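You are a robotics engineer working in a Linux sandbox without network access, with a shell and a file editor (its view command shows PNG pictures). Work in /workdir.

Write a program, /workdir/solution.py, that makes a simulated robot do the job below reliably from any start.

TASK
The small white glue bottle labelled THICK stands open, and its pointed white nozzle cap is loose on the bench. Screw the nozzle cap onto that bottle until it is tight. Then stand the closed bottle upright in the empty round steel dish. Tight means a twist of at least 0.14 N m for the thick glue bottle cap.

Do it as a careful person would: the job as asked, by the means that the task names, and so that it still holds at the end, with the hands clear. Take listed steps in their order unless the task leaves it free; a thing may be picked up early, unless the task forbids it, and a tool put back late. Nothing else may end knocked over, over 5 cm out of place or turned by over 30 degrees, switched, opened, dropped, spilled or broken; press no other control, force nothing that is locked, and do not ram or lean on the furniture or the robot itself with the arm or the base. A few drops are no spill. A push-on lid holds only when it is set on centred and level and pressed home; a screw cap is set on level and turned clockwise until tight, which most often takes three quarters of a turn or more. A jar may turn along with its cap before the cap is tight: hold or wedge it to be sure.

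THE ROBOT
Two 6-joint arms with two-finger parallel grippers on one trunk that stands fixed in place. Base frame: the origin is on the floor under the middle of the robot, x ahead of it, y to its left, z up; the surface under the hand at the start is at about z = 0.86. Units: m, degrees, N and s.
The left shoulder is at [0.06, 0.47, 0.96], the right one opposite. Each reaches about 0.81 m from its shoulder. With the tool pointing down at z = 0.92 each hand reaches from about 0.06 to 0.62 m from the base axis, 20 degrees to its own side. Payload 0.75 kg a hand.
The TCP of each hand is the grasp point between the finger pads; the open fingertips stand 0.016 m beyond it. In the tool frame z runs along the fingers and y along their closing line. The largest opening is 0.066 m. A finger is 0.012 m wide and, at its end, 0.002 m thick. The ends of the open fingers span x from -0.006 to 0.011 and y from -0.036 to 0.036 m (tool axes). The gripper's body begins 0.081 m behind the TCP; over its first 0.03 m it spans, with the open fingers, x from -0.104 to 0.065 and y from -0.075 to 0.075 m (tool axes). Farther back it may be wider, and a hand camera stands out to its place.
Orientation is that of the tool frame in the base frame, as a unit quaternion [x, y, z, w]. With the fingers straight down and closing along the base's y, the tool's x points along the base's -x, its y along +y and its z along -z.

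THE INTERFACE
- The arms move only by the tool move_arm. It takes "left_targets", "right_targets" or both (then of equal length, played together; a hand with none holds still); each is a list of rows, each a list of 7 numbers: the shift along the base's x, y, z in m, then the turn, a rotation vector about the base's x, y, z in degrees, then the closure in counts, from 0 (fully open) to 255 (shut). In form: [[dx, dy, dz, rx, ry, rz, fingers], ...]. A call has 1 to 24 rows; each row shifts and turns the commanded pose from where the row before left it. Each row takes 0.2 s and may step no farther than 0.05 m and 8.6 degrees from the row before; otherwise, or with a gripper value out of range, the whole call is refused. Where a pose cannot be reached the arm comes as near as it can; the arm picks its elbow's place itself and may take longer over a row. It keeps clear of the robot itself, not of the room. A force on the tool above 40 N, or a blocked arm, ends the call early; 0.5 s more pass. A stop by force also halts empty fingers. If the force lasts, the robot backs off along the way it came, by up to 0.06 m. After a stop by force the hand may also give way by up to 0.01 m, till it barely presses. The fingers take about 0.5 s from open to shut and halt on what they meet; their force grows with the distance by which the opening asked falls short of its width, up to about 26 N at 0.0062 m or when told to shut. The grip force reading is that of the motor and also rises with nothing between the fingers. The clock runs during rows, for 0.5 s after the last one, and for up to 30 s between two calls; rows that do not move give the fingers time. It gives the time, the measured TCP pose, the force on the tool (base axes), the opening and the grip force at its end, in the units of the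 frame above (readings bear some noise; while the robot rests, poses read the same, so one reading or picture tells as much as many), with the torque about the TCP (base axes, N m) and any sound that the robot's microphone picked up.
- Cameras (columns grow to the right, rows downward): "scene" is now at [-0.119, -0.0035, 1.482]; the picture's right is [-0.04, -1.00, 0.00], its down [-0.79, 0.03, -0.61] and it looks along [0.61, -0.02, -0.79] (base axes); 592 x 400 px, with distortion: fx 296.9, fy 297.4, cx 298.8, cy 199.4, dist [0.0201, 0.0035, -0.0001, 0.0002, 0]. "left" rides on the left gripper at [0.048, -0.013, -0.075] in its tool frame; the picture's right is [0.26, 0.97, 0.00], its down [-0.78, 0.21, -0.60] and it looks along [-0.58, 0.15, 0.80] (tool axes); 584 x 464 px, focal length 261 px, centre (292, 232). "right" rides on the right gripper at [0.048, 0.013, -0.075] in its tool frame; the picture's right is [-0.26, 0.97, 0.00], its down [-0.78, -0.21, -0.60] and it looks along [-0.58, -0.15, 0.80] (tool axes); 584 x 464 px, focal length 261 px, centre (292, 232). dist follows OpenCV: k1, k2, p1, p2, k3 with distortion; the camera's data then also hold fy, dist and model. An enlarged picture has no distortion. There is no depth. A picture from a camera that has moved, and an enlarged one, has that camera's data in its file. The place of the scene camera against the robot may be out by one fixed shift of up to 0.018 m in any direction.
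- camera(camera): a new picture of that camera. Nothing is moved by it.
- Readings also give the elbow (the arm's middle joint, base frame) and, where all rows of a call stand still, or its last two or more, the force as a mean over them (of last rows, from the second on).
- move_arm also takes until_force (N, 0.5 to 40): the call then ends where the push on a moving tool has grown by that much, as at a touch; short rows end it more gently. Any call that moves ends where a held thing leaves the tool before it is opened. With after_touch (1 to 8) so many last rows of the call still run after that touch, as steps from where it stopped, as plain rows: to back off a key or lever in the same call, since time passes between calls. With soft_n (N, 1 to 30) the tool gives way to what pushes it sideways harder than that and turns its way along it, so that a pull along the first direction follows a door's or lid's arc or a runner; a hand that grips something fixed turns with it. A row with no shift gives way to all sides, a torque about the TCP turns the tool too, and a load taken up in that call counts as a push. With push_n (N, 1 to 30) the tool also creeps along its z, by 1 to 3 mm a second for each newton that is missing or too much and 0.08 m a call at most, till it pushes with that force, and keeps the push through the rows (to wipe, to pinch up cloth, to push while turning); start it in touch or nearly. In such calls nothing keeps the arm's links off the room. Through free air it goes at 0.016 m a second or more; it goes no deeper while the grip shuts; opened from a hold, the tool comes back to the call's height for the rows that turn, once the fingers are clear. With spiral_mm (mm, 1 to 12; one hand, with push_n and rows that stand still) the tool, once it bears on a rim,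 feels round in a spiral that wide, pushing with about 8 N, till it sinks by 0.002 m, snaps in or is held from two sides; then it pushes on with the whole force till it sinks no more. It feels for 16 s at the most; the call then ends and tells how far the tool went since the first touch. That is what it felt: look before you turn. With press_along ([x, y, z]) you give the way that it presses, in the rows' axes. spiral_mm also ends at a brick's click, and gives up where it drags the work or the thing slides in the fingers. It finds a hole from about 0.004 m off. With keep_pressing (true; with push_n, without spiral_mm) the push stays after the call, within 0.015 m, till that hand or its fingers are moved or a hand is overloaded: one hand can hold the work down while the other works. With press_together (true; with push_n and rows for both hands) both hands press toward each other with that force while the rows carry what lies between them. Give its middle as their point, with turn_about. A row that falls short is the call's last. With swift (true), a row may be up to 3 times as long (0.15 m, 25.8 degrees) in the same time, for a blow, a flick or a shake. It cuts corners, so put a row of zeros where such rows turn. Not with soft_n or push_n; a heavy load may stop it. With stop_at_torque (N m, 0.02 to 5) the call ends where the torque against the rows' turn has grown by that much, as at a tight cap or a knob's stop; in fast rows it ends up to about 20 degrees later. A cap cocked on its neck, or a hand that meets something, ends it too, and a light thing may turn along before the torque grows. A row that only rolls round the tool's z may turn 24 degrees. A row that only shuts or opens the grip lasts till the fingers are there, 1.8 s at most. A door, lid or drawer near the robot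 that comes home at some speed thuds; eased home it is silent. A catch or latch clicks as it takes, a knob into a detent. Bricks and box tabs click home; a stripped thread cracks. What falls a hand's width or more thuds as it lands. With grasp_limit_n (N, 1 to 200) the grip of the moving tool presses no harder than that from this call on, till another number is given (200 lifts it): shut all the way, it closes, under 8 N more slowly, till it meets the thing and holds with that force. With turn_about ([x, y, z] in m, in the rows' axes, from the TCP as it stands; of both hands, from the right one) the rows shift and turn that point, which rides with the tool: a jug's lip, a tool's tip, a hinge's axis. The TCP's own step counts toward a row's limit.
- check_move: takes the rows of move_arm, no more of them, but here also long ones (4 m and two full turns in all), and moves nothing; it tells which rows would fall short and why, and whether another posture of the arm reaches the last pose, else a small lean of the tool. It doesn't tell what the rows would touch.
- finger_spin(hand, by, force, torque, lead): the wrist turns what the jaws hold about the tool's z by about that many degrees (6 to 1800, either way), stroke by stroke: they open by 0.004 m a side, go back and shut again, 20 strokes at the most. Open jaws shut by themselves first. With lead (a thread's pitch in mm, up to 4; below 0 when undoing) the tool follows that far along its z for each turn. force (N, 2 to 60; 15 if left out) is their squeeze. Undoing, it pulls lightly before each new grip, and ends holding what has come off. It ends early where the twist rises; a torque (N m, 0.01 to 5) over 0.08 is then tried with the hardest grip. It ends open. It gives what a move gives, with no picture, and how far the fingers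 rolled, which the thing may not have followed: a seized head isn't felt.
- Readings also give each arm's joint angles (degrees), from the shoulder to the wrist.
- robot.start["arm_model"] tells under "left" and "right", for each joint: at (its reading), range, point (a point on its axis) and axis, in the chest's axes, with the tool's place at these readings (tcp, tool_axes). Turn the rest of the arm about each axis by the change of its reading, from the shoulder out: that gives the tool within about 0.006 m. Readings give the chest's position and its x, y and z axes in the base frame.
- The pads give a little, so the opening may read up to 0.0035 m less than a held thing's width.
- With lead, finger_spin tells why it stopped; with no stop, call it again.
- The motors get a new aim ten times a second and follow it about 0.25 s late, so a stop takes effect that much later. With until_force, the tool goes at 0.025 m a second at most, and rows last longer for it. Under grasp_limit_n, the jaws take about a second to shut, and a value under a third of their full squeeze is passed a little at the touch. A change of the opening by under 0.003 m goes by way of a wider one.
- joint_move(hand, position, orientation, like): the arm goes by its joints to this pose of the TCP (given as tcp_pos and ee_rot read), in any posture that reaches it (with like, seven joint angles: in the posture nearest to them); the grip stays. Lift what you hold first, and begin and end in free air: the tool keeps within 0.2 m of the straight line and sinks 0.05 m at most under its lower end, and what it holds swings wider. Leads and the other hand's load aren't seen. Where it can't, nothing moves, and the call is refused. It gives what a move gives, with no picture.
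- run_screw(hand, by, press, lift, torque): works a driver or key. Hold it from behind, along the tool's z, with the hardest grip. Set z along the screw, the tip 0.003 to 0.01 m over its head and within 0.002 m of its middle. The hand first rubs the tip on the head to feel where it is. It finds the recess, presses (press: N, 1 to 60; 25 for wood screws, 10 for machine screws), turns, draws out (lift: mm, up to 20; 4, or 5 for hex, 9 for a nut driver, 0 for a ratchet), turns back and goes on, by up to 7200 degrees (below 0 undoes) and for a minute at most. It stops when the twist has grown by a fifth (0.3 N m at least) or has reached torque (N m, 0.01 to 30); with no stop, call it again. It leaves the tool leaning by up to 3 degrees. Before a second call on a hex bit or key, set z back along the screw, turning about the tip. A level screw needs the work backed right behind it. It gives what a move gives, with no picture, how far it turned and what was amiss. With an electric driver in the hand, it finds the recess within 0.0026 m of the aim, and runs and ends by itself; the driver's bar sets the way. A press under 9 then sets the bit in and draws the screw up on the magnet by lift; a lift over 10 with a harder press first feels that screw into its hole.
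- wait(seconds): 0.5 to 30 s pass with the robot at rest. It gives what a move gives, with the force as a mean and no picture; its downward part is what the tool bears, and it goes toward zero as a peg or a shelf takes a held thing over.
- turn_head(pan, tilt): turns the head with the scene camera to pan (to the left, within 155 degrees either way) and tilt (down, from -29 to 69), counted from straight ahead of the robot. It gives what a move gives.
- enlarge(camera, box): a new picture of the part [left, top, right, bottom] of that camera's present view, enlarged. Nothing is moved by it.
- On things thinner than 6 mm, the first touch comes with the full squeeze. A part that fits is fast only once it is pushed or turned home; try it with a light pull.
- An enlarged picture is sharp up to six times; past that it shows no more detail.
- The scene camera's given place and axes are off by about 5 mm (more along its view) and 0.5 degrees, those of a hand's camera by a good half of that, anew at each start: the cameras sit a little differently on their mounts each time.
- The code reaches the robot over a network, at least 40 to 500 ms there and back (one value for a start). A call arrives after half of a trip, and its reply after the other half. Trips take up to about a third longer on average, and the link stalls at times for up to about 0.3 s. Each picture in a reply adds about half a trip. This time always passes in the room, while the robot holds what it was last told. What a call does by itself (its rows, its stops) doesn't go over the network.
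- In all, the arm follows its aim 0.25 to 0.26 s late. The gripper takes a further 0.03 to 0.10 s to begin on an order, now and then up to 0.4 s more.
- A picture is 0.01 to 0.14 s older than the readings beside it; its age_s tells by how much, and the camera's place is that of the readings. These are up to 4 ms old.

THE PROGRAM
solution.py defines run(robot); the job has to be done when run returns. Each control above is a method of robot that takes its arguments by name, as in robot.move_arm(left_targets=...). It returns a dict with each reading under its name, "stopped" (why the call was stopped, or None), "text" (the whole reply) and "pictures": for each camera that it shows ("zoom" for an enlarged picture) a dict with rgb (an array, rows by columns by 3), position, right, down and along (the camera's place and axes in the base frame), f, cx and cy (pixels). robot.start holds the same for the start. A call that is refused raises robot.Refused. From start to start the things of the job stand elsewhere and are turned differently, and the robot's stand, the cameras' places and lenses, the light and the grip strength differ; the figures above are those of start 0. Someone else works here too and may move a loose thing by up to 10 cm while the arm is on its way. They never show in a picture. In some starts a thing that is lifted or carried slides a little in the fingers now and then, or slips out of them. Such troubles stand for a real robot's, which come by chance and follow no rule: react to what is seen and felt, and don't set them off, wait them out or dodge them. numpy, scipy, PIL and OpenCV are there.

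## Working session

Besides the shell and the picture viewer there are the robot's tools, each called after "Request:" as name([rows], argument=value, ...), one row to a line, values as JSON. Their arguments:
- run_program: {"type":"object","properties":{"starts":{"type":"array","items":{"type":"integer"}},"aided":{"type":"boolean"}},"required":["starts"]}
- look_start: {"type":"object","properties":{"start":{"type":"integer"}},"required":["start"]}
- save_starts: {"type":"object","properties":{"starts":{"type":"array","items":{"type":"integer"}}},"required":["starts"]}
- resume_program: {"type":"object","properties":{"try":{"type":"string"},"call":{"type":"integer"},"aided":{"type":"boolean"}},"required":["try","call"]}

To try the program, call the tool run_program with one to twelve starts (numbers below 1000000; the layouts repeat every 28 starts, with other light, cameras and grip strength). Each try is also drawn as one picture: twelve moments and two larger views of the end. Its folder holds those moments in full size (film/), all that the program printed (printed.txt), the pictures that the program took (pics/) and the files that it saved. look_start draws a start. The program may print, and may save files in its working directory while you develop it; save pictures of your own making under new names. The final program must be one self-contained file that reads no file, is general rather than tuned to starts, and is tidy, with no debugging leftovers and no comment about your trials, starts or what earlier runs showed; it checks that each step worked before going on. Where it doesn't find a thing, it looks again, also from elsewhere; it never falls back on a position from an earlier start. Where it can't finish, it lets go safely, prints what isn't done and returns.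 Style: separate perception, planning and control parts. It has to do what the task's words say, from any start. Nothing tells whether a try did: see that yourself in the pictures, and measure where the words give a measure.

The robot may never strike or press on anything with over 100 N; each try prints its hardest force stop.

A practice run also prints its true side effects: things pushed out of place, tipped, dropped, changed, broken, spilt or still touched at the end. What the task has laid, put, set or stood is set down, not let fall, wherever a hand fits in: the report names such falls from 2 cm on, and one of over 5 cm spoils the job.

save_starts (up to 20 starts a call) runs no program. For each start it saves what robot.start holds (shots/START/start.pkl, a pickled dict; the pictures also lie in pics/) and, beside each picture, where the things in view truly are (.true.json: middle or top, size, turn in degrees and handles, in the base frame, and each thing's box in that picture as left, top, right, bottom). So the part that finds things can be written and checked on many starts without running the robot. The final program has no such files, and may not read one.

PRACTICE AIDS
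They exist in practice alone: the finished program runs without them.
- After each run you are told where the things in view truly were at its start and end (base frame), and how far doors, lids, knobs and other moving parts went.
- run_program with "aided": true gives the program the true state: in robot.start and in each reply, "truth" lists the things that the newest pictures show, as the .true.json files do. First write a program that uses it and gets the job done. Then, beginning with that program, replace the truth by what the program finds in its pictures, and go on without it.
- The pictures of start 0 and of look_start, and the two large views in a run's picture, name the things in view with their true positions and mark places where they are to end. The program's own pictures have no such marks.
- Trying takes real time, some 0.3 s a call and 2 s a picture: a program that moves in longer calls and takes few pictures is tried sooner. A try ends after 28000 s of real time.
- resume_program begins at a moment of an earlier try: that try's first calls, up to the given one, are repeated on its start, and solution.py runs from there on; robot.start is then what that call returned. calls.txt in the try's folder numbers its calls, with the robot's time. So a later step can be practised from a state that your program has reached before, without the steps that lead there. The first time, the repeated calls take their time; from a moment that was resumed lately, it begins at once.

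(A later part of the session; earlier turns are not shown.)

```bash
cd /workdir; cat src/a_geo.py src/b_perc.py
```

```text
"""Screw the nozzle cap onto the glue bottle, then stand the closed bottle in the steel dish."""
from collections import Counter
from contextlib import suppress
from dataclasses import dataclass, replace
from itertools import chain as chained, product

import cv2
import numpy as np
from scipy.spatial import ConvexHull
from scipy.spatial.transform import Rotation

UP = np.array([0.0, 0.0, 1.0])
BENCH_Z = 0.86
FULL_OPENING = 0.066


class Failure(Exception):
    """A step did not work."""


# ======================================================================================
# Geometry
# ======================================================================================

def unit(v):
    return v / np.linalg.norm(v)


def skew(v):
    return np.array([[0, -v[2], v[1]], [v[2], 0, -v[0]], [-v[1], v[0], 0]])


def turn(vector):
    """Rotation matrix of a rotation vector in radians."""
    angle = np.linalg.norm(vector)
    if angle < 1e-12:
        return np.eye(3)
    k = skew(np.asarray(vector) / angle)
    return np.eye(3) + np.sin(angle) * k + (1 - np.cos(angle)) * k @ k


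def turn_vector(matrix):
    return Rotation.from_matrix(matrix).as_rotvec()


def yaw(degrees):
    return turn(np.radians(degrees) * UP)


def angle_between(a, b):
    return np.degrees(np.arctan2(np.linalg.norm(np.cross(a, b)), a @ b))


def turn_onto(a, b):
    """The shortest rotation that takes direction a to direction b."""
    normal = np.cross(a, b)
    return turn(normal / (np.linalg.norm(normal) + 1e-12) * np.radians(angle_between(a, b)))


def frame_about(axis, toward):
    """Axes with z along `axis` and x as near to `toward` as can be."""
    x = toward - axis * (toward @ axis)
    x = unit(x if np.linalg.norm(x) > 1e-9 else np.cross(axis, [0.3, 0.5, 0.8]))
    return np.column_stack([x, np.cross(axis, x), axis])


def tool_axes(heading, pitch):
    """Fingers along `heading`, `pitch` degrees below level, closing level, camera underneath."""
    h, p = np.radians([heading, pitch])
    z = np.array([np.cos(h) * np.cos(p), np.sin(h) * np.cos(p), -np.sin(p)])
    y = np.array([-np.sin(h), np.cos(h), 0.0])
    return np.column_stack([np.cross(y, z), y, z])


def on_bench(point, height=0.0):
    return np.array([point[0], point[1], BENCH_Z + height])


def level_distance(a, b):
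    return float(np.hypot(a[0] - b[0], a[1] - b[1]))


class Chain:
    """Kinematics of one arm, from the robot's own arm model."""

    def __init__(self, model, chest):
        self.index = [i for i, axis in enumerate(model["axis"]) if np.linalg.norm(axis) > 0.5]
        self.zero = np.radians(model["at"])[self.index]
        self.axes = np.array([unit(np.array(model["axis"][i])) for i in self.index])
        self.points = np.array(model["point"])[self.index] + chest
        self.limits = np.radians(model["range"])[self.index]
        self.tcp = np.array(model["tcp"]) + chest
        self.tool = Rotation.from_matrix(np.array(model["tool_axes"]).T).as_matrix()
        self.shoulder = self.points[1]
        links = np.diff([*self.points[[1, 2, 4]], self.tcp], axis=0)
        self.upper_arm, self.forearm, self.hand_length = np.linalg.norm(links, axis=1)
        self.crank = np.arctan2(np.cross(UP, links[0]) @ self.axes[1], links[0][2]) - self.zero[1]
        self.mirror = np.sign(self.axes[0][2])

    def forward(self, q):
        """TCP position, tool axes and the Jacobian at the TCP."""
        rot, shift, axes, points = np.eye(3), np.zeros(3), [], []
        for axis, point, angle in zip(self.axes, self.points, q - self.zero):
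            axes.append(rot @ axis)
            points.append(rot @ point + shift)
            rot = rot @ turn(axis * angle)
            shift = points[-1] - rot @ point
        tcp = rot @ self.tcp + shift
        return tcp, rot @ self.tool, np.vstack([np.cross(axes, tcp - points).T, np.transpose(axes)])

    def inverse(self, position, axes, seed):
        """Joint angles near `seed` for a pose, and the error that is left (m)."""
        q, weight = np.array(seed), np.repeat([1.0, 0.2], 3)
        for _ in range(40):
            p, r, jacobian = self.forward(q)
            error = weight * np.r_[position - p, turn_vector(axes @ r.T)]
            if np.linalg.norm(error) < 1e-5:
                break
            jacobian = weight[:, None] * jacobian
            step = jacobian.T @ np.linalg.solve(jacobian @ jacobian.T + 2e-5 * np.eye(6), error)
            q = np.clip(q + step / max(1.0, np.abs(step).max() / 0.4), *self.limits.T)
        return q, float(np.linalg.norm(error))

    def posture(self, position, axes):
        """Joint angles for a pose with the elbow up and the wrist bent forward, or None."""
        wrist = position - self.hand_length * axes[:, 2] - self.shoulder
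        a, b, c = self.upper_arm, self.forearm, np.linalg.norm(wrist)
        if not 0.1 < c < a + b:
            return None
        heading, lean = np.arctan2(wrist[1], wrist[0]), np.arccos(wrist[2] / c)
        shoulder = lean - np.arccos((a * a + c * c - b * b) / (2 * a * c)) - self.crank
        lean += np.arccos((b * b + c * c - a * a) / (2 * b * c))
        m = (turn(heading * UP) @ turn([0, lean, 0])).T @ axes
        roll, bend, spin = np.arctan2(m[1, 2], m[0, 2]), np.arccos(min(m[2, 2], 1)), np.arctan2(m[2, 1], -m[2, 0])
        return np.array([self.mirror * heading, shoulder, lean - shoulder, self.mirror * roll, bend,
                         self.mirror * spin])


class Solid:
    """A solid of revolution. The profile lists (radius, height, drawn) in mm from the foot up;
    a drawn ring shows as a line even inside the outline."""

    def __init__(self, name, profile, anchor):
        profile = np.array(profile, float)
        self.name, self.anchor = name, anchor
        self.r, self.z, self.drawn = profile[:, 0] / 1000, profile[:, 1] / 1000, profile[:, 2] > 0
        self.height, self.radius = self.z.max(), self.r.max()
        self.size = max(self.height, 2 * self.radius)
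        section = cv2.fillPoly(np.zeros((1000, 1000), np.uint8), [np.int32(profile[:, :2] * 10) + [0, 2]], 1)
        self._section = cv2.erode(section, np.ones((3, 3), np.uint8)) > 0

    def _hides(self, points, eye):
        rays = eye - points
        rays /= np.linalg.norm(rays, axis=1)[:, None]
        steps = np.r_[np.linspace(0.0005, 0.01, 12), np.linspace(0.012, 0.07, 24)]
        x, y, z = (points[:, None] + steps[None, :, None] * rays[:, None]).T * 10000
        row, column = np.clip([z + 2.5, np.hypot(x, y) + 0.5], 0, 999).astype(int)
        return self._section[row, column].any(axis=0)

    def hull(self, pose):
        """Points round the solid."""
        frame = frame_about(pose.axis, UP)
        ring = np.array([frame @ yaw(a)[:, 0] for a in range(0, 360, 45)])
        return np.vstack([pose.at(z) + r * ring for r, z in zip(self.r, self.z) if r > 0])

    def edges(self, foot, axis, eye, step=0.0008):
        """Points and tangents of the lines that an eye sees."""
        frame = frame_about(axis, eye - foot)
        e = (eye - foot) @ frame
        dr, dz = np.diff(self.r), np.diff(self.z)
        points, tangents = [], []
        for i, (r, z) in enumerate(zip(self.r[:-1], self.z[:-1])):
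            cos = (r + dr[i] / dz[i] * (e[2] - z)) / max(e[0], 1e-6) if dz[i] > 1e-5 else 1.0
            if abs(cos) < 1:
                seen = np.hypot(dr[i], dz[i]) * e[0] / np.hypot(e[0], e[2] - z)
                count = max(1, round(seen / step))
                t = (np.arange(count)[:, None] + 0.5) / count
                for sin in np.sqrt(1 - cos * cos) * np.array([1, -1]):
                    along = np.array([dr[i] * cos, dr[i] * sin, dz[i]])
                    points.append([r * cos, r * sin, z] + t * along)
                    tangents.append(np.tile(unit(along), (count, 1)))
            if i > 0:
                count = max(8, int(2 * np.pi * r / step))
                a = (np.arange(count) + 0.5) * 2 * np.pi / count
                below, above = (dz[k] * (e[0] * np.cos(a) - r) > dr[k] * (e[2] - z) for k in (i - 1, i))
                convex = dr[i - 1] * dz[i] - dz[i - 1] * dr[i] > 1e-12
                a = a[((below != above) & convex) | (below & above & self.drawn[i])]
                points.append(np.c_[r * np.cos(a), r * np.sin(a), np.full(len(a), z)])
                tangents.append(np.c_[-np.sin(a), np.cos(a), 0 * a])
        points, tangents = np.vstack(points), np.vstack(tangents)
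        shown = ~self._hides(points, e)
        return foot + points[shown] @ frame.T, tangents[shown] @ frame.T


BODY_PROFILE = [(0, 0, 0), (13.2, 0, 0), (15.45, 2.35, 0), (15.45, 15.4, 1), (15.45, 41.8, 0),
                (14.0, 45.9, 0), (6.21, 48.4, 1)]
CAP_PROFILE = [(8.88, 0, 0), (8.74, 14.69, 1), (4.02, 14.69, 1), (2.82, 26, 0), (2.22, 41.53, 0),
               (1.67, 42.64, 0), (0, 42.64, 0)]
BOTTLE = Solid("bottle", BODY_PROFILE + [(6.21, 57.5, 1), (4.9, 57.5, 1), (0, 57.5, 0)], 0.04)
CAP = Solid("cap", [(0, 0, 0)] + CAP_PROFILE, 0.015)
BODY = Solid("body", BODY_PROFILE + [(0, 48.4, 0)], 0.03)
CAP_SEAT = 0.0494
CLOSED = Solid("closed bottle", BODY_PROFILE + [(r, z + 1000 * CAP_SEAT, drawn)
                                                for r, z, drawn in [(6.21, 0, 0)] + CAP_PROFILE], 0.045)
DISH = Solid("dish", [(0, 0, 0), (30.5, 0, 0), (43.5, 17.5, 1), (42.5, 17.5, 0), (29.5, 2.8, 1),
                      (0, 2.8, 0)], 0.015)


@dataclass
class Pose:
    """Where a solid is: the middle of its foot, and its axis."""
    foot: np.ndarray
    axis: np.ndarray

    def at(self, height):
        return self.foot + height * self.axis

    def out_of(self, origin, axes):
        return Pose(origin + axes @ self.foot, axes @ self.axis)

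    def within(self, origin, axes):
        return Pose((self.foot - origin) @ axes, self.axis @ axes)

    def swung(self, pivot, rotation):
        return Pose(pivot + rotation @ (self.foot - pivot), rotation @ self.axis)

    def squared(self, height):
        """The pose made exactly upright or exactly level by a turn about a point of its axis."""
        axis = UP if self.upright else unit(self.axis * [1, 1, 0])
        return Pose(self.at(height) - height * axis, axis)

    @property
    def tilt(self):
        return angle_between(self.axis, UP)

    @property
    def upright(self):
        return self.tilt < 30


def resting(solid, spot, axis=UP):
    """The pose of a solid that stands on a spot or, with a level axis, lies across it."""
    if axis[2] > 0.8:
        return Pose(spot, UP)
    return Pose(spot + solid.radius * UP - solid.anchor * axis, axis)


# One finger in the tool's axes (mm), with y counted from half the opening.
FINGER_LINES = np.array([[(7.5, -0.13, 15.4), (-1.48, -0.18, 15.29)],
                         [(-1.48, -0.18, 15.29), (-9.89, 2.14, -8.03)],
                         [(7.73, 0.69, 17.99), (12.97, 11.95, -8.03)]]) / 1000
FINGER_HULL = np.array([(-1.5, 0, 15.4), (9.7, 0, 15.4), (-1.5, 1.5, 15.4), (9.0, 1.8, 15.4),
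                        (-23, 5, -45), (21, 4, -45), (-23, 28, -45), (21, 28, -45)]) / 1000
PAD_MIDDLE = np.array([0.004, 0, 0.008])


def box_points(low, high):
    """Points that fill a box given in mm."""
    ticks = [np.linspace(a, b, int(np.ceil((b - a) / 20)) + 1) for a, b in zip(low, high)]
    return np.stack(np.meshgrid(*ticks), axis=-1).reshape(-1, 3) / 1000


FINGER_POINTS = np.vstack([FINGER_HULL[:4] + t * (FINGER_HULL[4:] - FINGER_HULL[:4]) for t in np.linspace(0, 1.5, 7)])
GRIPPER_POINTS = np.vstack([box_points((-35, -75, -125), (30, 75, -81)),
                            box_points((-104, -22, -125), (-50, 22, -85)),
                            box_points((41, -25, -94), (65, 25, -70))])


def on_both_fingers(points, opening):
    return [(points + [0, opening / 2, 0]) * [1, side, 1] for side in (1, -1)]


# ======================================================================================
# Perception: fitting shapes to pictures
# ======================================================================================

class View:
    """An undistorted picture with the pose of its camera."""

    def __init__(self, picture, eye=None, axes=None):
        self.image = picture["rgb"].astype(np.float32)
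        self.size = np.array(self.image.shape[1::-1])
        self.f = float(picture["f"])
        self.centre = np.array([picture["cx"], picture["cy"]]) - 0.5
        self.eye, self.axes = (eye, axes) if eye is not None else camera_pose(picture)
        self.screens = []
        self._slopes = {}

    def project(self, points):
        local = (points - self.eye) @ self.axes
        return self.centre + self.f * local[..., :2] / np.maximum(local[..., 2:], 1e-3)

    def sample(self, pixels, image=None):
        pixels = pixels.astype(np.float32)
        return cv2.remap(self.image if image is None else image, pixels[..., 0], pixels[..., 1],
                         cv2.INTER_LINEAR, borderMode=cv2.BORDER_REPLICATE)

    def shows(self, points):
        """Which points lie in the picture and not behind a screen (a convex hull)."""
        pixels = self.project(points)
        shown = ((pixels > 2) & (pixels < self.size - 3)).all(axis=1)
        for planes in self.screens:
            at_eye = planes[:, :3] @ self.eye + planes[:, 3] - 0.0005
            rate = (points - self.eye) @ planes[:, :3].T
            crossing = -at_eye / np.where(np.abs(rate) < 1e-12, 1e-12, rate)
            enter = np.where(rate < 0, crossing, 0).max(axis=1)
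            leave = np.where(rate >= 0, crossing, 1).min(axis=1)
            shown &= enter > np.minimum(leave, 1)
        return shown

    def normals(self, points, tangents):
        pixels = self.project(points)
        along = self.project(points + 1e-4 * tangents) - pixels
        along /= np.linalg.norm(along, axis=1)[:, None] + 1e-12
        return pixels, np.c_[along[:, 1], -along[:, 0]]

    def motion_rows(self, points, normals, pivot):
        """How far each point moves along its normal (px) per shift and per turn about a pivot."""
        local = (points - self.eye) @ self.axes
        depth = local[:, 2:]
        rate = self.f * np.c_[normals / depth, -(normals * local[:, :2]).sum(axis=1)[:, None] / depth ** 2]
        rate = rate @ self.axes.T
        return np.c_[rate, np.cross(points - pivot, rate)]

    def nearest_edges(self, pixels, normals, reach):
        """Distance along each normal to the likeliest edge, and a weight for its strength."""
        offsets = np.arange(-reach - 1, reach + 1.01, 0.5)
        line = pixels[:, None] + offsets[None, :, None] * normals[:, None]
        aside = np.c_[-normals[:, 1], normals[:, 0]][:, None]
        colour = sum(self.sample(line + s * aside) for s in (-1.5, 0, 1.5)) / 3
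        ahead, behind, offsets = colour[:, 4:], colour[:, :-4], offsets[2:-2]
        change = (ahead - behind) / (cv2.blur((ahead + behind) / 2, (9, 1)) + 12)
        strength = np.hypot(change.mean(axis=2), 1.5 * (change[..., 2] - change[..., 0]))
        left, mid, right = strength[:, :-2], strength[:, 1:-1], strength[:, 2:]
        offsets = offsets[1:-1]
        merit = np.sqrt(mid) * np.exp(-0.5 * (offsets / (0.8 * reach)) ** 2) * ((mid >= left) & (mid > right))
        best = np.arange(len(pixels)), merit.argmax(axis=1)
        found = merit[best] > 0
        fine = 0.25 * (left[best] - right[best]) / np.minimum(left[best] - 2 * mid[best] + right[best], -1e-6)
        return offsets[best[1]] + fine * found, np.clip((mid[best] - 0.03) / 0.12, 0, 1) * found

    def line_match(self, pixels, normals, blur):
        """For each row of pixels, how well edges across the normals run through them (-1 to 1)."""
        if blur not in self._slopes:
            soft = cv2.GaussianBlur(self.image, (0, 0), blur)
            level = cv2.GaussianBlur(self.image, (0, 0), blur + 2) + 12
            slopes = [cv2.Sobel(soft, cv2.CV_32F, *d) * (blur * 2.5 / 8) / level for d in ((1, 0), (0, 1))]
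            self._slopes[blur] = np.dstack([c for s in slopes
                                            for c in (s.mean(axis=2), 1.5 * (s[..., 2] - s[..., 0]))])
        g = self.sample(pixels, self._slopes[blur])
        nx, ny = normals.astype(np.float32).T
        across = (g[..., 0] * nx + g[..., 2] * ny) ** 2 + (g[..., 1] * nx + g[..., 3] * ny) ** 2
        total = (g ** 2).sum(axis=-1)
        return ((2 * across - total) / (total + 0.12 ** 2)).mean(axis=-1)


def camera_pose(picture):
    axes = np.column_stack([picture["right"], picture["down"], picture["along"]])
    return np.array(picture["position"], float), Rotation.from_matrix(axes).as_matrix()


def zoom_box(lens, eye, axes, point, radius):
    """The part of a camera's picture that shows a ball round a point."""
    height, width = lens["rgb"].shape[:2]
    local = (point - eye) @ axes
    depth = max(local[2], 0.02)
    share = np.clip(2 * lens["f"] * radius * np.linalg.norm(local) / depth ** 2 / height, 1 / 6, 1)
    half = share * np.array([width, height]) / 2
    middle = np.clip([lens["cx"], lens["cy"]] + lens["f"] * local[:2] / depth, half, [width, height] - half)
    return [int(round(v)) for v in (*(middle - half), *(middle + half))]


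def best_shift(view, points, tangents, shifts, blur):
    """The shift with which a set of lines matches the picture best, and that match."""
    pixels, normals = view.normals(points, tangents)
    middle = points.mean(axis=0)
    moved = view.project(middle + shifts) - view.project(middle)
    match = np.concatenate([view.line_match(pixels + moved[i:i + 5000, None], normals, blur)
                            for i in range(0, len(moved), 5000)])
    return float(match.max()), shifts[match.argmax()]


def coarse_shift(view, lines_at, middle, span, depth, blur=2.5):
    """Search across and along the line of sight; lines_at(shift) gives the lines to match."""
    distance = np.linalg.norm(middle - view.eye)
    frame = frame_about(unit(middle - view.eye), view.axes[:, 0])
    steps = np.arange(-span, span, 1.5 * blur * distance / view.f)
    across = np.stack(np.meshgrid(steps, steps), axis=-1).reshape(-1, 2) @ frame[:, :2].T
    layers = int(depth / distance / 0.04)
    results = [(-1.0, np.zeros(3))]
    for deeper in np.outer(np.arange(-layers, layers + 1) * 0.04 * distance, frame[:, 2]):
        points, tangents = lines_at(deeper)
        if len(points) >= 10:
            match, shift = best_shift(view, points, tangents, across, blur)
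            results.append((match, deeper + shift))
    return max(results, key=lambda result: result[0])[1]


def robust_step(rows, offsets, weights, reach, prior, wanted):
    """The motion that brings lines onto their edges, with stray edges weighed down."""
    step = np.zeros(rows.shape[1])
    for i in range(6):
        scale = max(0.5, 0.5 * reach * 0.75 ** i)
        w = weights / (1 + ((offsets - rows @ step) / scale) ** 2) ** 2 / (4 * scale ** 2)
        step = np.linalg.solve(rows.T @ (w[:, None] * rows) + np.diag(prior),
                               rows.T @ (w * offsets) + prior * wanted)
    return step, float(np.mean(np.sqrt(weights) * (np.abs(offsets - rows @ step) < 1.2)))


def visible_edges(view, solid, pose, step=0.0008):
    """Points and tangents of a solid's lines in a view, and what share of all its lines they are."""
    points, tangents = solid.edges(pose.foot, pose.axis, view.eye, step)
    shown = view.shows(points)
    return points[shown], tangents[shown], shown.mean()


def refine_pose(view, solid, pose, reaches=(12, 10, 8, 6, 4, 3, 3, 2, 2), tilt_sd=0.1):
    """Fit a solid's pose to the picture; also gives the share of its lines that lie on edges."""
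    first_axis, quality = pose.axis, 0.0
    for reach in reaches:
        points, tangents, share = visible_edges(view, solid, pose)
        if share < 0.3:
            return pose, 0.0
        pixels, normals = view.normals(points, tangents)
        offsets, weights = view.nearest_edges(pixels, normals, reach)
        middle = pose.at(solid.anchor)
        step, quality = robust_step(view.motion_rows(points, normals, middle), offsets, weights, reach,
                                    np.repeat([1e3, tilt_sd ** -2], 3),
                                    np.r_[0, 0, 0, np.cross(pose.axis, first_axis)])
        axis = unit(turn(step[3:]) @ pose.axis)
        pose = Pose(middle + step[:3] - solid.anchor * axis, axis)
    return pose, quality


def fit_pose(view, solid, guess, span, depth):
    """Find a solid within `span` across and `depth` along the line of sight from a guess."""
    shift = coarse_shift(view, lambda s: visible_edges(view, solid, Pose(guess.foot + s, guess.axis), 0.002)[:2],
                         guess.at(solid.anchor), span, depth)
    return refine_pose(view, solid, Pose(guess.foot + shift, guess.axis))


def fit_fingertips(view, opening):
    """In a view given in the tool's axes: how far the fingers seem shifted, and the fit's quality."""
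    lines = np.vstack(on_both_fingers(FINGER_LINES, opening))
    t = np.linspace(0.06, 0.94, 14)[:, None]
    points = np.vstack([a + t * (b - a) for a, b in lines])
    tangents = np.repeat([unit(b - a) for a, b in lines], len(t), axis=0)
    shift = coarse_shift(view, lambda s: (points + s, tangents), points.mean(axis=0), 0.011, 0.012)
    quality = 0.0
    for reach in (8, 6, 4, 3, 2):
        pixels, normals = view.normals(points + shift, tangents)
        offsets, weights = view.nearest_edges(pixels, normals, reach)
        rows = view.motion_rows(points + shift, normals, view.eye)[:, :3]
        step, quality = robust_step(rows, offsets, weights * view.shows(points + shift), reach,
                                    np.full(3, 1e3), np.zeros(3))
        shift = shift + step
    return shift, quality


# ======================================================================================
# Perception: calibration of the arms against things that stand on the bench
# ======================================================================================

class ArmModel:
    """Turns read joint angles into true poses: the joints' offsets and the camera's seat."""

    PRIOR_SD = np.r_[np.radians([1.5, 0.7, 0.7, 4, 1.5, 4]), [0.003] * 3, np.radians([0.3] * 3)]

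    def __init__(self, side, start):
        self.chain = Chain(start["arm_model"][side], np.array(start["chest position"]))
        eye, view_axes = camera_pose(start["pictures"][side])
        axes = Rotation.from_quat(start[side + "_ee_rot"]).as_matrix()
        self.seat, self.seat_axes = (eye - start[side + "_tcp_pos"]) @ axes, axes.T @ view_axes
        self.errors = np.zeros(12)
        self.finger_shift = None

    @property
    def offsets(self):
        return self.errors[:6]

    def camera_in_tool(self):
        return self.seat + self.errors[6:9], turn(self.errors[9:]) @ self.seat_axes

    def camera(self, q):
        position, axes, _ = self.chain.forward(q + self.offsets)
        eye, view_axes = self.camera_in_tool()
        return position + axes @ eye, axes @ view_axes


@dataclass
class Sighting:
    """An upright solid as one hand's camera saw it; sightings with one mark are of one place."""
    model: ArmModel
    q: np.ndarray
    solid: Solid
    pose: Pose
    mark: int


@dataclass
class Ray:
    """The scene camera's line of sight to a point at some height above a mark."""
    eye: np.ndarray
    direction: np.ndarray
    height: float
    mark: int


class Calibration:
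    """Least squares over all that was seen, for both arms' errors, the bench's height, the scene
    camera's shift and the marks: places on the bench where something was seen to rest."""

    RISE, SCENE, MARKS = 24, 25, 28

    def __init__(self, models):
        self.models, self.sightings, self.rays, self.marks = list(models), [], [], []
        self.rise, self.scene_shift, self.cost = 0.0, np.zeros(3), 0.0

    def place(self, mark, height=0.0):
        return on_bench(self.marks[mark], self.rise + height)

    def _place_rows(self, mark, columns):
        rows = np.zeros((3, columns))
        rows[0, self.MARKS + 2 * mark] = rows[1, self.MARKS + 2 * mark + 1] = rows[2, self.RISE] = 1
        return rows

    def _sighting_rows(self, sighting, columns):
        model, solid = sighting.model, sighting.solid
        tcp, axes, jacobian = model.chain.forward(sighting.q + model.offsets)
        eye, view_axes = model.camera(sighting.q)
        pose = sighting.pose.out_of(eye, view_axes)
        point = pose.at(solid.anchor)
        rows = np.vstack([-self._place_rows(sighting.mark, columns), np.zeros((2, columns))])
        arm = 12 * self.models.index(model)
        rows[:3, arm:arm + 12] = np.c_[jacobian[:3] - skew(point - tcp) @ jacobian[3:], axes,
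                                       -skew(point - eye) @ axes]
        rows[3:, arm:arm + 12] = (-skew(pose.axis) @ np.c_[jacobian[3:], np.zeros((3, 3)), axes])[:2]
        error = np.r_[point - self.place(sighting.mark, solid.anchor), pose.axis[:2]]
        distance = np.linalg.norm(point - eye)
        sd = np.array([0.0003, 0.0003, 0.0004 + 0.0005 * distance ** 2 / solid.height])
        weight = np.zeros((5, 5))
        weight[:3, :3] = frame_about(unit(point - eye), UP).T / sd[:, None]
        weight[3:, 3:] = np.eye(2) / (0.002 + 0.0012 * distance / solid.height)
        return weight @ rows, weight @ error

    def _ray_rows(self, ray, columns):
        weight = frame_about(ray.direction, UP).T[:2] / 0.003
        rows = self._place_rows(ray.mark, columns) - np.eye(3, columns, self.SCENE)
        return weight @ rows, weight @ (self.place(ray.mark, ray.height) - ray.eye - self.scene_shift)

    def _prior_rows(self, columns):
        sd = np.r_[ArmModel.PRIOR_SD, ArmModel.PRIOR_SD, 0.002, [0.01] * 3]
        values = np.r_[self.models[0].errors, self.models[1].errors, self.rise, self.scene_shift]
        rows, errors = [np.eye(len(sd), columns) / sd[:, None]], [values / sd]
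        for i, model in enumerate(self.models):
            if model.finger_shift is not None:
                block = np.zeros((3, columns))
                block[:, 12 * i + 6:12 * i + 12] = np.c_[np.eye(3), -skew(PAD_MIDDLE - model.seat)]
                rows.append(block / 0.0003)
                errors.append((block[:, :len(values)] @ values + model.finger_shift) / 0.0003)
        return rows, errors

    def solve(self):
        columns = self.MARKS + 2 * len(self.marks)
        for _ in range(6):
            rows, errors = self._prior_rows(columns)
            self.cost = float(sum(e @ e for e in errors))
            for block, error in ([self._sighting_rows(s, columns) for s in self.sightings]
                                 + [self._ray_rows(ray, columns) for ray in self.rays]):
                self.cost += float(error @ error)
                damping = (1 + (error / 4) ** 2) ** -0.25
                rows.append(block * damping[:, None])
                errors.append(error * damping)
            step = -np.linalg.lstsq(np.vstack(rows), np.concatenate(errors), rcond=None)[0]
            for i, model in enumerate(self.models):
                model.errors = model.errors + step[12 * i:12 * i + 12]
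            self.rise = self.rise + step[self.RISE]
            self.scene_shift = self.scene_shift + step[self.SCENE:self.MARKS]
            self.marks = [mark + shift for mark, shift in zip(self.marks, step[self.MARKS:].reshape(-1, 2))]

    def add_ray(self, eye, point):
        """A new mark under a point that the scene camera sees from `eye`."""
        self.marks.append(point[:2])
        self.rays.append(Ray(eye - self.scene_shift, unit(point - eye), point[2] - BENCH_Z, len(self.marks) - 1))
        return len(self.marks) - 1

    def add_sighting(self, model, q, solid, pose, mark):
        """Take in a sighting (pose in the camera's axes) and give its mark: `mark` if the thing
        can still be at that place, a new one if it has moved, None if it isn't upright on the bench."""
        before = self.marks, self.rise, self.scene_shift, self.cost, [m.errors for m in self.models]
        for candidate in ([] if mark is None else [mark]) + [len(self.marks)]:
            if candidate == len(self.marks):
                self.marks = self.marks + [pose.out_of(*model.camera(q)).at(solid.anchor)[:2]]
            self.sightings.append(Sighting(model, q, solid, pose, candidate))
            self.solve()
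            if self.cost - before[3] < 45:
                return candidate
            self.sightings.pop()
            self.marks, self.rise, self.scene_shift, self.cost, errors = before
            for arm, error in zip(self.models, errors):
                arm.errors = error
        return None

    def untie_scene(self):
        """Drop what ties the scene camera to the arms, so that it is calibrated anew."""
        sighted = {sighting.mark for sighting in self.sightings}
        self.rays = [ray for ray in self.rays if ray.mark not in sighted]
        self.solve()

    def knows(self, model):
        return any(sighting.model is model for sighting in self.sightings)
```

```bash
cd /workdir; cat src/b_scene.py src/c_plan.py
```

```text
# ======================================================================================
# Perception: the things on the bench
# ======================================================================================

def ruddiness(colours):
    """High on wood, near zero on white, steel and black."""
    return (colours[..., 0] - colours[..., 2]) / (colours[..., 0] + colours[..., 2] + 20)


def bench_grid(xs, ys):
    return np.stack(np.meshgrid(xs, ys, [BENCH_Z], indexing="ij"), axis=-1)[:, :, 0]


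def find_strip(view):
    """The front and the back edge (x) of the bare wooden strip of the bench, or None."""
    xs = np.arange(0.1, 0.8, 0.003)
    colours = np.median(view.sample(view.project(bench_grid(xs, np.arange(-0.3, 0.3, 0.01)))), axis=1)
    redness = colours[:, 0] - colours[:, 2]
    count, labels = cv2.connectedComponents(np.uint8(redness > 0.45 * np.percentile(redness, 85))[None])
    widest = max((xs[labels[0] == label] for label in range(1, count)), key=len, default=xs[:1])
    return (widest[0], widest[-1]) if widest[-1] - widest[0] > 0.18 else None


def pale_patches(view, front, back):
    """Middle and radius of each patch on or by the strip that is paler than the wood."""
    strip = bench_grid(np.arange(front, back, 0.01), np.arange(-1, 1, 0.01)).reshape(-1, 3)
    strip = strip[view.shows(strip)]
    if len(strip) < 20:
        return []
    wood = np.median(view.sample(view.project(strip)[None])[0], axis=0)
    image = cv2.GaussianBlur(view.image, (0, 0), 1.0)
    pale = (ruddiness(image) < 0.62 * ruddiness(wood)) & (image[..., 2] > 0.95 * wood[2])
    pale = cv2.morphologyEx(np.uint8(pale), cv2.MORPH_CLOSE, np.ones((9, 9), np.uint8))
    patches = []
    for left, top, width, height, area in cv2.connectedComponentsWithStats(pale)[2][1:]:
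        ray = view.axes @ np.r_[([left + width / 2, top + height / 2] - view.centre) / view.f, 1]
        middle = view.eye + ray * (BENCH_Z + 0.02 - view.eye[2]) / min(ray[2], -0.01)
        pixel = np.linalg.norm(middle - view.eye) / view.f
        if area * pixel ** 2 > 0.006 ** 2 and front - 0.03 < middle[0] < back + 0.12:
            patches.append((on_bench(middle), min(0.6 * max(width, height) * pixel, 0.1)))
    return patches


@dataclass
class Find:
    """A solid at rest on a spot of the bench, and how well it matches a view."""
    match: float
    view: View
    solid: Solid
    spot: np.ndarray
    axis: np.ndarray


def search_bench(view, solid, spot, axes, span, blur, least_share):
    """The best match for a solid that rests within `span` of a spot, along one of the axes."""
    steps = np.arange(-span, span, 1.2 * blur * np.linalg.norm(spot - view.eye) / view.f)
    shifts = bench_grid(steps, steps).reshape(-1, 3) - BENCH_Z * UP
    best = Find(-1.0, view, solid, spot, axes[0])
    for axis in axes:
        points, tangents, share = visible_edges(view, solid, resting(solid, spot, axis), solid.size / 30)
        if share > least_share:
            match, shift = best_shift(view, points, tangents, shifts, blur)
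            if match > best.match:
                best = Find(match, view, solid, spot + shift, axis)
    return best


def find_resting(view, solid, spot, span, upright, least_share=0.8):
    """Search round a spot for a standing or a lying solid, first coarsely, then finely."""
    def axes(middle, headings, slopes):
        return [UP] if upright else [unit(yaw(d) @ middle + slope * UP) for d, slope in product(headings, slopes)]

    rough = search_bench(view, solid, spot, axes(np.array([1.0, 0, 0]), range(0, 360, 12), [0]), span, 2.2, least_share)
    fine_axes = axes(rough.axis, range(-9, 10, 3), (0, -0.24, 0.2))
    return search_bench(view, solid, rough.spot, fine_axes, 0.005, 1.3, least_share)


@dataclass
class Thing:
    """One of the job's things; while it rests where it was seen, it has a mark of the calibration."""
    solid: Solid
    pose: Pose
    mark: int = None

    @property
    def spot(self):
        return on_bench(self.pose.at(self.solid.anchor))


class World:
    """The bench and the things on it, as the cameras have shown them."""

    SHAPES = {"dish": [DISH], "bottle": [BOTTLE, CLOSED], "cap": [CAP]}
    FOUND, FITTED, SURE = 0.5, 0.5, 0.7
    SWINGS = np.radians([9, -9, 18, -18, 30, -30, 45, -45])

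    def __init__(self, robot, hands):
        self.robot, self.hands = robot, hands
        self.lenses = dict(robot.start["pictures"])
        self.calibration = Calibration(hand.model for hand in hands)
        self.things, self.edge_marks, self.last_bottle = {}, [], BOTTLE

    @property
    def strip(self):
        return [self.calibration.place(mark)[0] for mark in self.edge_marks]

    @property
    def closed(self):
        return "bottle" in self.things and self.things["bottle"].solid is CLOSED

    @property
    def missing(self):
        return [name for name in self.SHAPES if name not in self.things and not (name == "cap" and self.closed)]

    def _enlarge(self, camera, eye, axes, point, radius):
        box = zoom_box(self.lenses[camera], eye, axes, point, radius)
        return self.robot.enlarge(camera=camera, box=box)["pictures"]["zoom"]

    def _scene_pose(self):
        eye, axes = camera_pose(self.lenses["scene"])
        return eye + self.calibration.scene_shift, axes

    def scene_view(self, point, radius):
        return View(self._enlarge("scene", *self._scene_pose(), point, radius), *self._scene_pose())

    def hand_view(self, hand, point, radius, past_load=False):
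        """A hand camera's view round a point, in which the fingers, and maybe the load, are in the way."""
        view = View(self._enlarge(hand.side, *hand.camera, point, radius), *hand.camera)
        hulls = [hand.load.solid.hull(hand.load.pose.out_of(*hand.pose))] if past_load else []
        for other in self.hands:
            position, axes = other.pose
            hulls += [position + finger @ axes.T for finger in on_both_fingers(FINGER_HULL, other.width)]
        view.screens = [ConvexHull(points).equations for points in hulls]
        return view

    def find_bench(self):
        """Take a whole scene picture, as is needed after a turn of the head; tells whether it shows the strip."""
        self.lenses["scene"] = self.robot.camera(camera="scene")["pictures"]["scene"]
        view = View(self.lenses["scene"], *self._scene_pose())
        self.edge_marks = [self.calibration.add_ray(view.eye, on_bench([x, 0])) for x in find_strip(view) or ()]
        return bool(self.edge_marks)

    def measure_fingers(self, hand, opening):
        """Find where a hand's camera sits against its empty fingers."""
        model = hand.model
        picture = self._enlarge(hand.side, model.seat, model.seat_axes, PAD_MIDDLE, 0.033)
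        shift, quality = fit_fingertips(View(picture, model.seat, model.seat_axes), opening)
        if quality > self.FITTED:
            model.finger_shift = shift
            self.calibration.solve()

    def _best_find(self, views, solids, upright):
        """The best match on the strip for one of some solids; the bottle is likelier to be as it last was."""
        front, back = self.strip
        finds = [find_resting(view, solid, spot, radius + 0.015, upright)
                 for view in views for spot, radius in pale_patches(view, front, back) for solid in solids]
        finds = [find for find in finds if find.match > self.FOUND and front - 0.02 < find.spot[0] < back + 0.04]
        return max(finds, key=lambda find: find.match + 0.08 * (find.solid is self.last_bottle), default=None)

    def _settle(self, thing, find, from_scene):
        thing.pose = resting(find.solid, find.spot, find.axis)
        thing.mark = self.calibration.add_ray(find.view.eye, thing.pose.at(find.solid.anchor)) if from_scene else None
        return thing

    def search(self, views, from_scene):
        """Look for the things that are still missing, standing or else lying."""
        for name, solids in self.SHAPES.items():
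            if name in self.missing:
                find = self._best_find(views, solids, True)
                if find is None and name != "dish":
                    find = self._best_find(views, solids, False)
                if find is not None:
                    self.things[name] = self._settle(Thing(find.solid, None), find, from_scene)

    def has_moved(self, thing):
        """Whether the scene camera shows a thing at another place; if so, that place is taken over.
        If the thing is hidden, its place is unconfirmed and must not calibrate the scene camera."""
        find = self._best_find([self.scene_view(thing.spot, 0.14)], [thing.solid], thing.pose.upright)
        moved = find is not None and level_distance(find.spot, thing.spot) > 0.012
        if moved:
            self._settle(thing, find, from_scene=True)
        elif find is None:
            thing.mark = None
        return moved

    def fit(self, hand, solid, guess, spans, hinge=None):
        """A solid's pose near a guess as a hand's camera sees it; it may have swung about a hinge (point, axis)."""
        guesses = [guess] + [guess.swung(hinge[0], turn(angle * hinge[1])) for angle in self.SWINGS if hinge]
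        best, best_quality = None, self.FITTED
        for span in spans:
            view = self.hand_view(hand, guess.at(solid.height / 2), solid.size / 2 + span,
                                  hand.load is not None and hand.load.solid is not solid)
            for start in guesses:
                pose, quality = fit_pose(view, solid, start, span, min(span, 0.03))
                if quality > self.SURE:
                    return pose
                if quality > best_quality:
                    best, best_quality = pose, quality
        if best is None:
            raise Failure(f"the {hand.side} camera does not show the {solid.name} where it should be")
        return best

    def sight(self, hand, thing):
        """Measure a resting thing with a hand's camera; if it stands, this also calibrates the arm."""
        solid, guess = thing.solid, thing.pose
        spans = (0.015, 0.05) if self.calibration.knows(hand.model) else (0.05, 0.07)
        if guess.upright:
            pose = self.fit(hand, solid, guess, spans)
            thing.mark = self.calibration.add_sighting(hand.model, hand.q, solid, pose.within(*hand.camera), thing.mark)
            plausible = thing.mark is not None or (
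                pose.tilt < 8 and np.linalg.norm(pose.at(solid.anchor) - guess.at(solid.anchor)) < 0.005)
        else:
            pose = self.fit(hand, solid, guess, spans, (guess.at(solid.anchor), unit(np.cross(guess.axis, UP))))
            thing.mark = None
            plausible = not pose.upright and abs(pose.at(solid.anchor)[2] - BENCH_Z - 0.015) < 0.025
        if not plausible:
            raise Failure(f"the {solid.name} is not where it was")
        thing.pose = pose
        for other in self.things.values():
            if other.mark is not None:
                other.pose = resting(other.solid, self.calibration.place(other.mark), other.pose.axis)

    def sight_dish(self, hand):
        """Measure the dish's place with a hand's camera, if enough of it shows past the load."""
        dish = self.things["dish"]
        view = self.hand_view(hand, dish.pose.at(DISH.anchor), DISH.radius + 0.03, past_load=True)
        find = find_resting(view, DISH, dish.pose.foot, 0.035, upright=True, least_share=0.25)
        if find.match > self.FOUND:
            self._settle(dish, find, from_scene=False)

    def sight_load(self, hand):
        """Measure anew how a hand holds its load. A picture tells the direction better than the
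        distance, so the known distance still counts unless the load has clearly slid."""
        load = hand.load
        pose = self.fit(hand, load.solid, load.pose.out_of(*hand.pose), (0.008, 0.02), hand.hinge).within(*hand.pose)
        seen, known = pose.at(load.grip.height), load.pose.at(load.grip.height)
        ray = unit(seen - hand.model.camera_in_tool()[0])
        farther = (known - seen) @ ray
        load.pose = Pose(pose.foot + 0.7 * (abs(farther) < 0.003) * farther * ray, pose.axis)


# ======================================================================================
# Planning
# ======================================================================================

@dataclass
class Grip:
    """Where the fingers take a thing: the point at `height` on its axis comes to `spot` in the tool."""
    height: float
    spot: np.ndarray
    width: float
    force: float
    standoff: float

    @property
    def opening(self):
        return self.width + 0.025


HARDEST = 200
CAP_GRIP = Grip(0.0085, np.array([0.0015, 0, 0.0095]), 0.0177, HARDEST, 0.08)
TOP_GRIP = replace(CAP_GRIP, height=CAP_GRIP.height + CAP_SEAT + 0.0005, spot=np.array([0.003, 0, 0.0095]))
BODY_GRIP = Grip(0.033, np.array([0.004, 0, 0.004]), 0.031, 16, 0.1)
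FOOT_GRIP = replace(BODY_GRIP, height=0.012)
COUNTER_GRIP = Grip(0.022, np.array([0.004, 0, -0.003]), 0.031, HARDEST, 0.11)
# For moving a thing about: the usual grip, then those for when it lies in a tight place.
GRIPS = {CAP: [CAP_GRIP], BOTTLE: [BODY_GRIP, FOOT_GRIP], CLOSED: [BODY_GRIP, FOOT_GRIP, TOP_GRIP]}


@dataclass
class Stance:
    """How a hand stands to a thing: at slant 0 the fingers point along `side`, square to the thing's
    axis, and at slant 90 along the axis toward the foot. Ease runs from 0 (barely possible) to 1."""
    hand: "Hand"
    grip: Grip
    side: np.ndarray
    slant: float
    ease: float = 0.0

    def tool_pose(self, pose, back=0.0):
        axes = frame_about(pose.axis, self.side) @ tool_axes(0, self.slant)
        return pose.at(self.grip.height) - axes @ (self.grip.spot + back * UP), axes


@dataclass
class Load:
    """What a hand holds: its pose is in the tool's axes."""
    solid: Solid
    pose: Pose
    grip: Grip
    width: float

    @property
    def slant(self):
        return np.degrees(np.arctan2(-self.pose.axis[2], -self.pose.axis[0]))

    def tool_pose(self, stance, goal):
        """The pose of the tool, close to a stance, that puts the load at a goal; it is made steeper
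        where the gripper would meet the bench."""
        axes = stance.tool_pose(goal)[1]
        axes = turn_onto(axes @ self.pose.axis, goal.axis) @ axes
        for _ in range(25):
            position = goal.at(self.grip.height) - axes @ self.pose.at(self.grip.height)
            if (position + GRIPPER_POINTS @ axes.T)[:, 2].min() > BENCH_Z + 0.009:
                break
            axes = turn(np.radians(1) * unit(np.cross(UP, axes[:, 2]))) @ axes
        return position, axes


def comfort(chain, q):
    """How far a posture is from a stretched elbow, a straight wrist and the joints' limits (1: far)."""
    if q is None:
        return -1.0
    to_limit = np.degrees(min((q - chain.limits[:, 0]).min(), (chain.limits[:, 1] - q).min()))
    return min(1.0, (np.degrees(q[2]) - 20) / 40, (np.degrees(q[4]) - 10) / 30, to_limit / 15)


def joint_line(start, end):
    """Postures from one to another, a small step apart."""
    count = int(np.ceil(max(np.max(np.abs(end - start) / np.radians([2.5, 2.5, 3, 6, 6, 7])), 1)))
    return [start + (end - start) * (i + 1) / count for i in range(count)]


def obstacle_gap(points, obstacles):
    x, y, z = points.T
    return min((np.maximum(np.hypot(x - spot[0], y - spot[1]) - radius, z - top).min()
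                for spot, radius, top in obstacles), default=np.inf)


class Planner:
    """Chooses stances, places and routes that the arms can reach and that touch nothing."""

    # All that lies behind the wooden strip is taken for a wall (setback, height): a generous one,
    # and a bare one for when nothing else will do.
    WALL, BARE_WALL = (0.015, 0.125), (0.032, 0.09)
    # Levels of ease, and the gap round the hand that counts as full ease.
    EASY, TIGHT, POSSIBLE, ROOMY = 0.7, 0.35, 0.25, 0.025
    STANDING_SLANTS = (90, 75, 60, 45)
    ERECTING_SLANTS = (45, 40, 50, 135, 130, 140)
    LYING_SLANTS = (0, 180, -25, 205, 25, 155, -45, 225)

    def __init__(self, world):
        self.world = world

    def obstacles(self, apart_from=None):
        """The resting things as upright cylinders (spot, radius, top), but for those that cover a spot."""
        cylinders = []
        for thing in self.world.things.values():
            solid, pose = thing.solid, thing.pose
            if pose.upright:
                own = [(thing.spot, solid.radius, BENCH_Z + solid.height)]
            else:
                points = [pose.at(share * solid.height) for share in (0.1, 0.3, 0.5, 0.7, 0.9)]
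                own = [(point, 1.2 * solid.radius, point[2] + solid.radius) for point in points]
            if apart_from is None or all(level_distance(spot, apart_from) > radius for spot, radius, _ in own):
                cylinders += own
        return cylinders

    def wall_gap(self, points, wall):
        setback, height = wall
        return np.maximum(self.world.strip[1] + setback - points[:, 0], points[:, 2] - BENCH_Z - height).min()

    def ease(self, stance, pose):
        """How easily a hand comes up to a thing in a stance, and how little its wrist must twist."""
        chain, obstacles = stance.hand.chain, self.obstacles(pose.at(stance.grip.height))
        points = np.vstack([GRIPPER_POINTS, *on_both_fingers(FINGER_POINTS, stance.grip.opening)])
        ease = 1.0
        for back in (0.0, stance.grip.standoff):
            position, axes = stance.tool_pose(pose, back)
            q = chain.posture(position, axes)
            ease = min(ease, comfort(chain, q))
            if ease < 0:
                return ease
            cloud = position + points @ axes.T
            to_bench = 1.5 * (cloud[:len(GRIPPER_POINTS), 2].min() - BENCH_Z)
            to_things = obstacle_gap(cloud, obstacles)
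            generous = min(self.wall_gap(cloud, self.WALL), to_things)
            bare = min(self.wall_gap(cloud, self.BARE_WALL), to_things + 0.006, self.TIGHT * self.ROOMY)
            ease = min(ease, min(to_bench, max(generous, bare)) / self.ROOMY)
        return ease - 0.02 * (abs(q[3]) + 0.5 * abs(q[5]))

    def best_stance(self, hand, grip, slant, pose):
        sides = [yaw(d)[:, 0] for d in range(0, 360, 15)] if pose.upright else [UP, -UP]
        stances = [Stance(hand, grip, side, slant) for side in sides]
        for stance in stances:
            stance.ease = self.ease(stance, pose)
        return max(stances, key=lambda stance: stance.ease)

    def free_spots(self, thing=None):
        """Spots well inside the strip with room for a hand round them."""
        front, back = self.world.strip
        spots = bench_grid(np.arange(front + 0.09, back - 0.06, 0.02), np.arange(-0.36, 0.37, 0.02)).reshape(-1, 3)
        others = [other for other in self.world.things.values() if other is not thing]
        return [spot for spot in spots
                if all(level_distance(spot, other.spot) > other.solid.size / 2 + 0.055 for other in others)]

    def capping_stance(self, hand, spot):
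        """The stance for setting the cap on a bottle, with the wrist wound back; its ease is that of the whole turn."""
        neck, grip = Pose(spot + BOTTLE.height * UP, UP), replace(CAP_GRIP, standoff=0.025)
        stances = [Stance(hand, grip, yaw(hand.bearing(spot) + d)[:, 0], 90) for d in (90, 30, -30, -90)]
        return replace(stances[0], ease=min(self.ease(stance, neck) for stance in stances))

    def working_spots(self, hand, thing):
        """Free spots for a thing: first those where a hand can cap a bottle with ease, the nearest first."""
        def cost(spot):
            return (max(0.85 - self.capping_stance(hand, spot).ease, 0) + level_distance(spot, hand.chain.shoulder) / 2
                    + level_distance(spot, thing.spot) + abs(spot[0] - np.mean(self.world.strip)) / 2)

        return sorted((spot for spot in self.free_spots(thing) if level_distance(spot, thing.spot) > 0.03), key=cost)

    def erectable_poses(self, hands, thing, spots):
        """Lying poses on some spots from which a hand can stand a thing up."""
        for spot, degrees in product(spots, range(0, 360, 30)):
            pose = resting(thing.solid, spot, yaw(degrees)[:, 0])
            if any(self.best_stance(hand, GRIPS[thing.solid][0], slant, pose).ease > 0.5
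                   for hand, slant in product(hands, self.ERECTING_SLANTS)):
                yield pose

    def transfer(self, hands, thing, goals):
        """The stance in which to take a thing, and the first of the goals that it is easy to bring it to."""
        goals = iter(goals)
        first = next(goals, None)
        if first is None:
            return None
        grips, slants = GRIPS[thing.solid], self.LYING_SLANTS
        if first.upright:
            grips, slants = grips[:1], self.STANDING_SLANTS if thing.pose.upright else self.ERECTING_SLANTS
        takes = [self.best_stance(hand, grip, slant, thing.pose.squared(grip.height))
                 for grip, slant, hand in product(grips, slants, hands)]
        takes = [take for take in takes if take.ease > self.POSSIBLE]
        enough = min(self.EASY, max((take.ease for take in takes), default=1) - 0.05)
        best_ease, best = 0.0, None
        for goal in chained([first], goals) if takes else ():
            for take in takes:
                ease = min(take.ease, self.best_stance(take.hand, take.grip, take.slant, goal).ease)
                if ease > max(best_ease + 0.02, self.POSSIBLE):
                    best_ease, best = ease, (take, goal)
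            if best_ease >= enough:
                break
        return best

    def twisting_stances(self, turner, holder):
        """Where to hold the bottle aslant in the air, so that one hand turns the cap and the other holds the body."""
        middle = np.mean(self.world.strip)
        options = []
        for x, y, heading, pitch in product((middle, middle - 0.03), (0.03, 0.0, -0.03), (70, 60), (55, 50)):
            axis = -tool_axes(heading, pitch)[:, 2]
            pose = Pose(np.array([x, y, BENCH_Z + 0.105]) - 0.068 * axis, axis)
            hold = Stance(holder, COUNTER_GRIP, np.array([0, -axis[2], axis[1]]), 0)
            turning = Stance(turner, replace(TOP_GRIP, standoff=0.0), UP, 90)
            q = turner.chain.posture(*turning.tool_pose(pose))
            if q is not None:
                turning.side = turn(axis * (np.radians(120) + q[5])) @ UP
                ease = min(self.ease(hold, pose), self.ease(turning, pose))
                options.append((ease - 2 * (middle - x), pose, turning, hold))
        ease, *plan = max(options, key=lambda option: option[0], default=(0,))
        if ease < self.POSSIBLE:
            raise Failure("the hands cannot meet over the bench")
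        return plan

    def route(self, hand, position, axes):
        """The postures on the way to a pose: up, across and down. Things may have been moved, so the way
        across lies higher than they stand if it can, and else as clear of their known places as can be."""
        chain, (start, start_axes) = hand.chain, hand.pose
        here, there = hand.posture, chain.posture(position, axes)
        if comfort(chain, there) < -0.2:
            raise Failure(f"a place is out of the {hand.side} hand's reach")
        points = np.vstack([GRIPPER_POINTS, *on_both_fingers(FINGER_POINTS, hand.width)]
                           + ([hand.load.solid.hull(hand.load.pose)] if hand.load else []))
        obstacles = self.obstacles()
        tallest = max(top for _, _, top in obstacles) if hand.load and obstacles else BENCH_Z + CLOSED.height

        def raised(q, point, point_axes, level):
            higher = chain.posture(np.r_[point[:2], level], point_axes) if level > point[2] else None
            return higher if comfort(chain, higher) > 0 else q

        def gaps(q):
            tcp, tool, _ = chain.forward(q)
            cloud = tcp + points @ tool.T
            lowest = cloud[:, 2].min()
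            clear = min(obstacle_gap(cloud, obstacles), self.wall_gap(cloud, self.WALL), lowest - BENCH_Z)
            return min(clear, 0.022), min(lowest - tallest, 0.012)

        up, over, best_merit, best = here, there, -np.inf, None
        for level in np.arange(min(start[2], position[2]), BENCH_Z + 0.3, 0.008):
            up, over = raised(up, start, start_axes, level), raised(over, position, axes, level)
            clear, above = np.min([gaps(q) for q in [up] + joint_line(up, over)], axis=0)
            if clear > 0.003 and clear + above / 4 > best_merit + 0.001:
                best_merit, best = clear + above / 4, [here, up, over, there]
            if best_merit > 0.0239:
                break
        if best is None:
            raise Failure(f"the {hand.side} hand has no clear way")
        return [b for a, b in zip(best, best[1:]) if a is not b]
```

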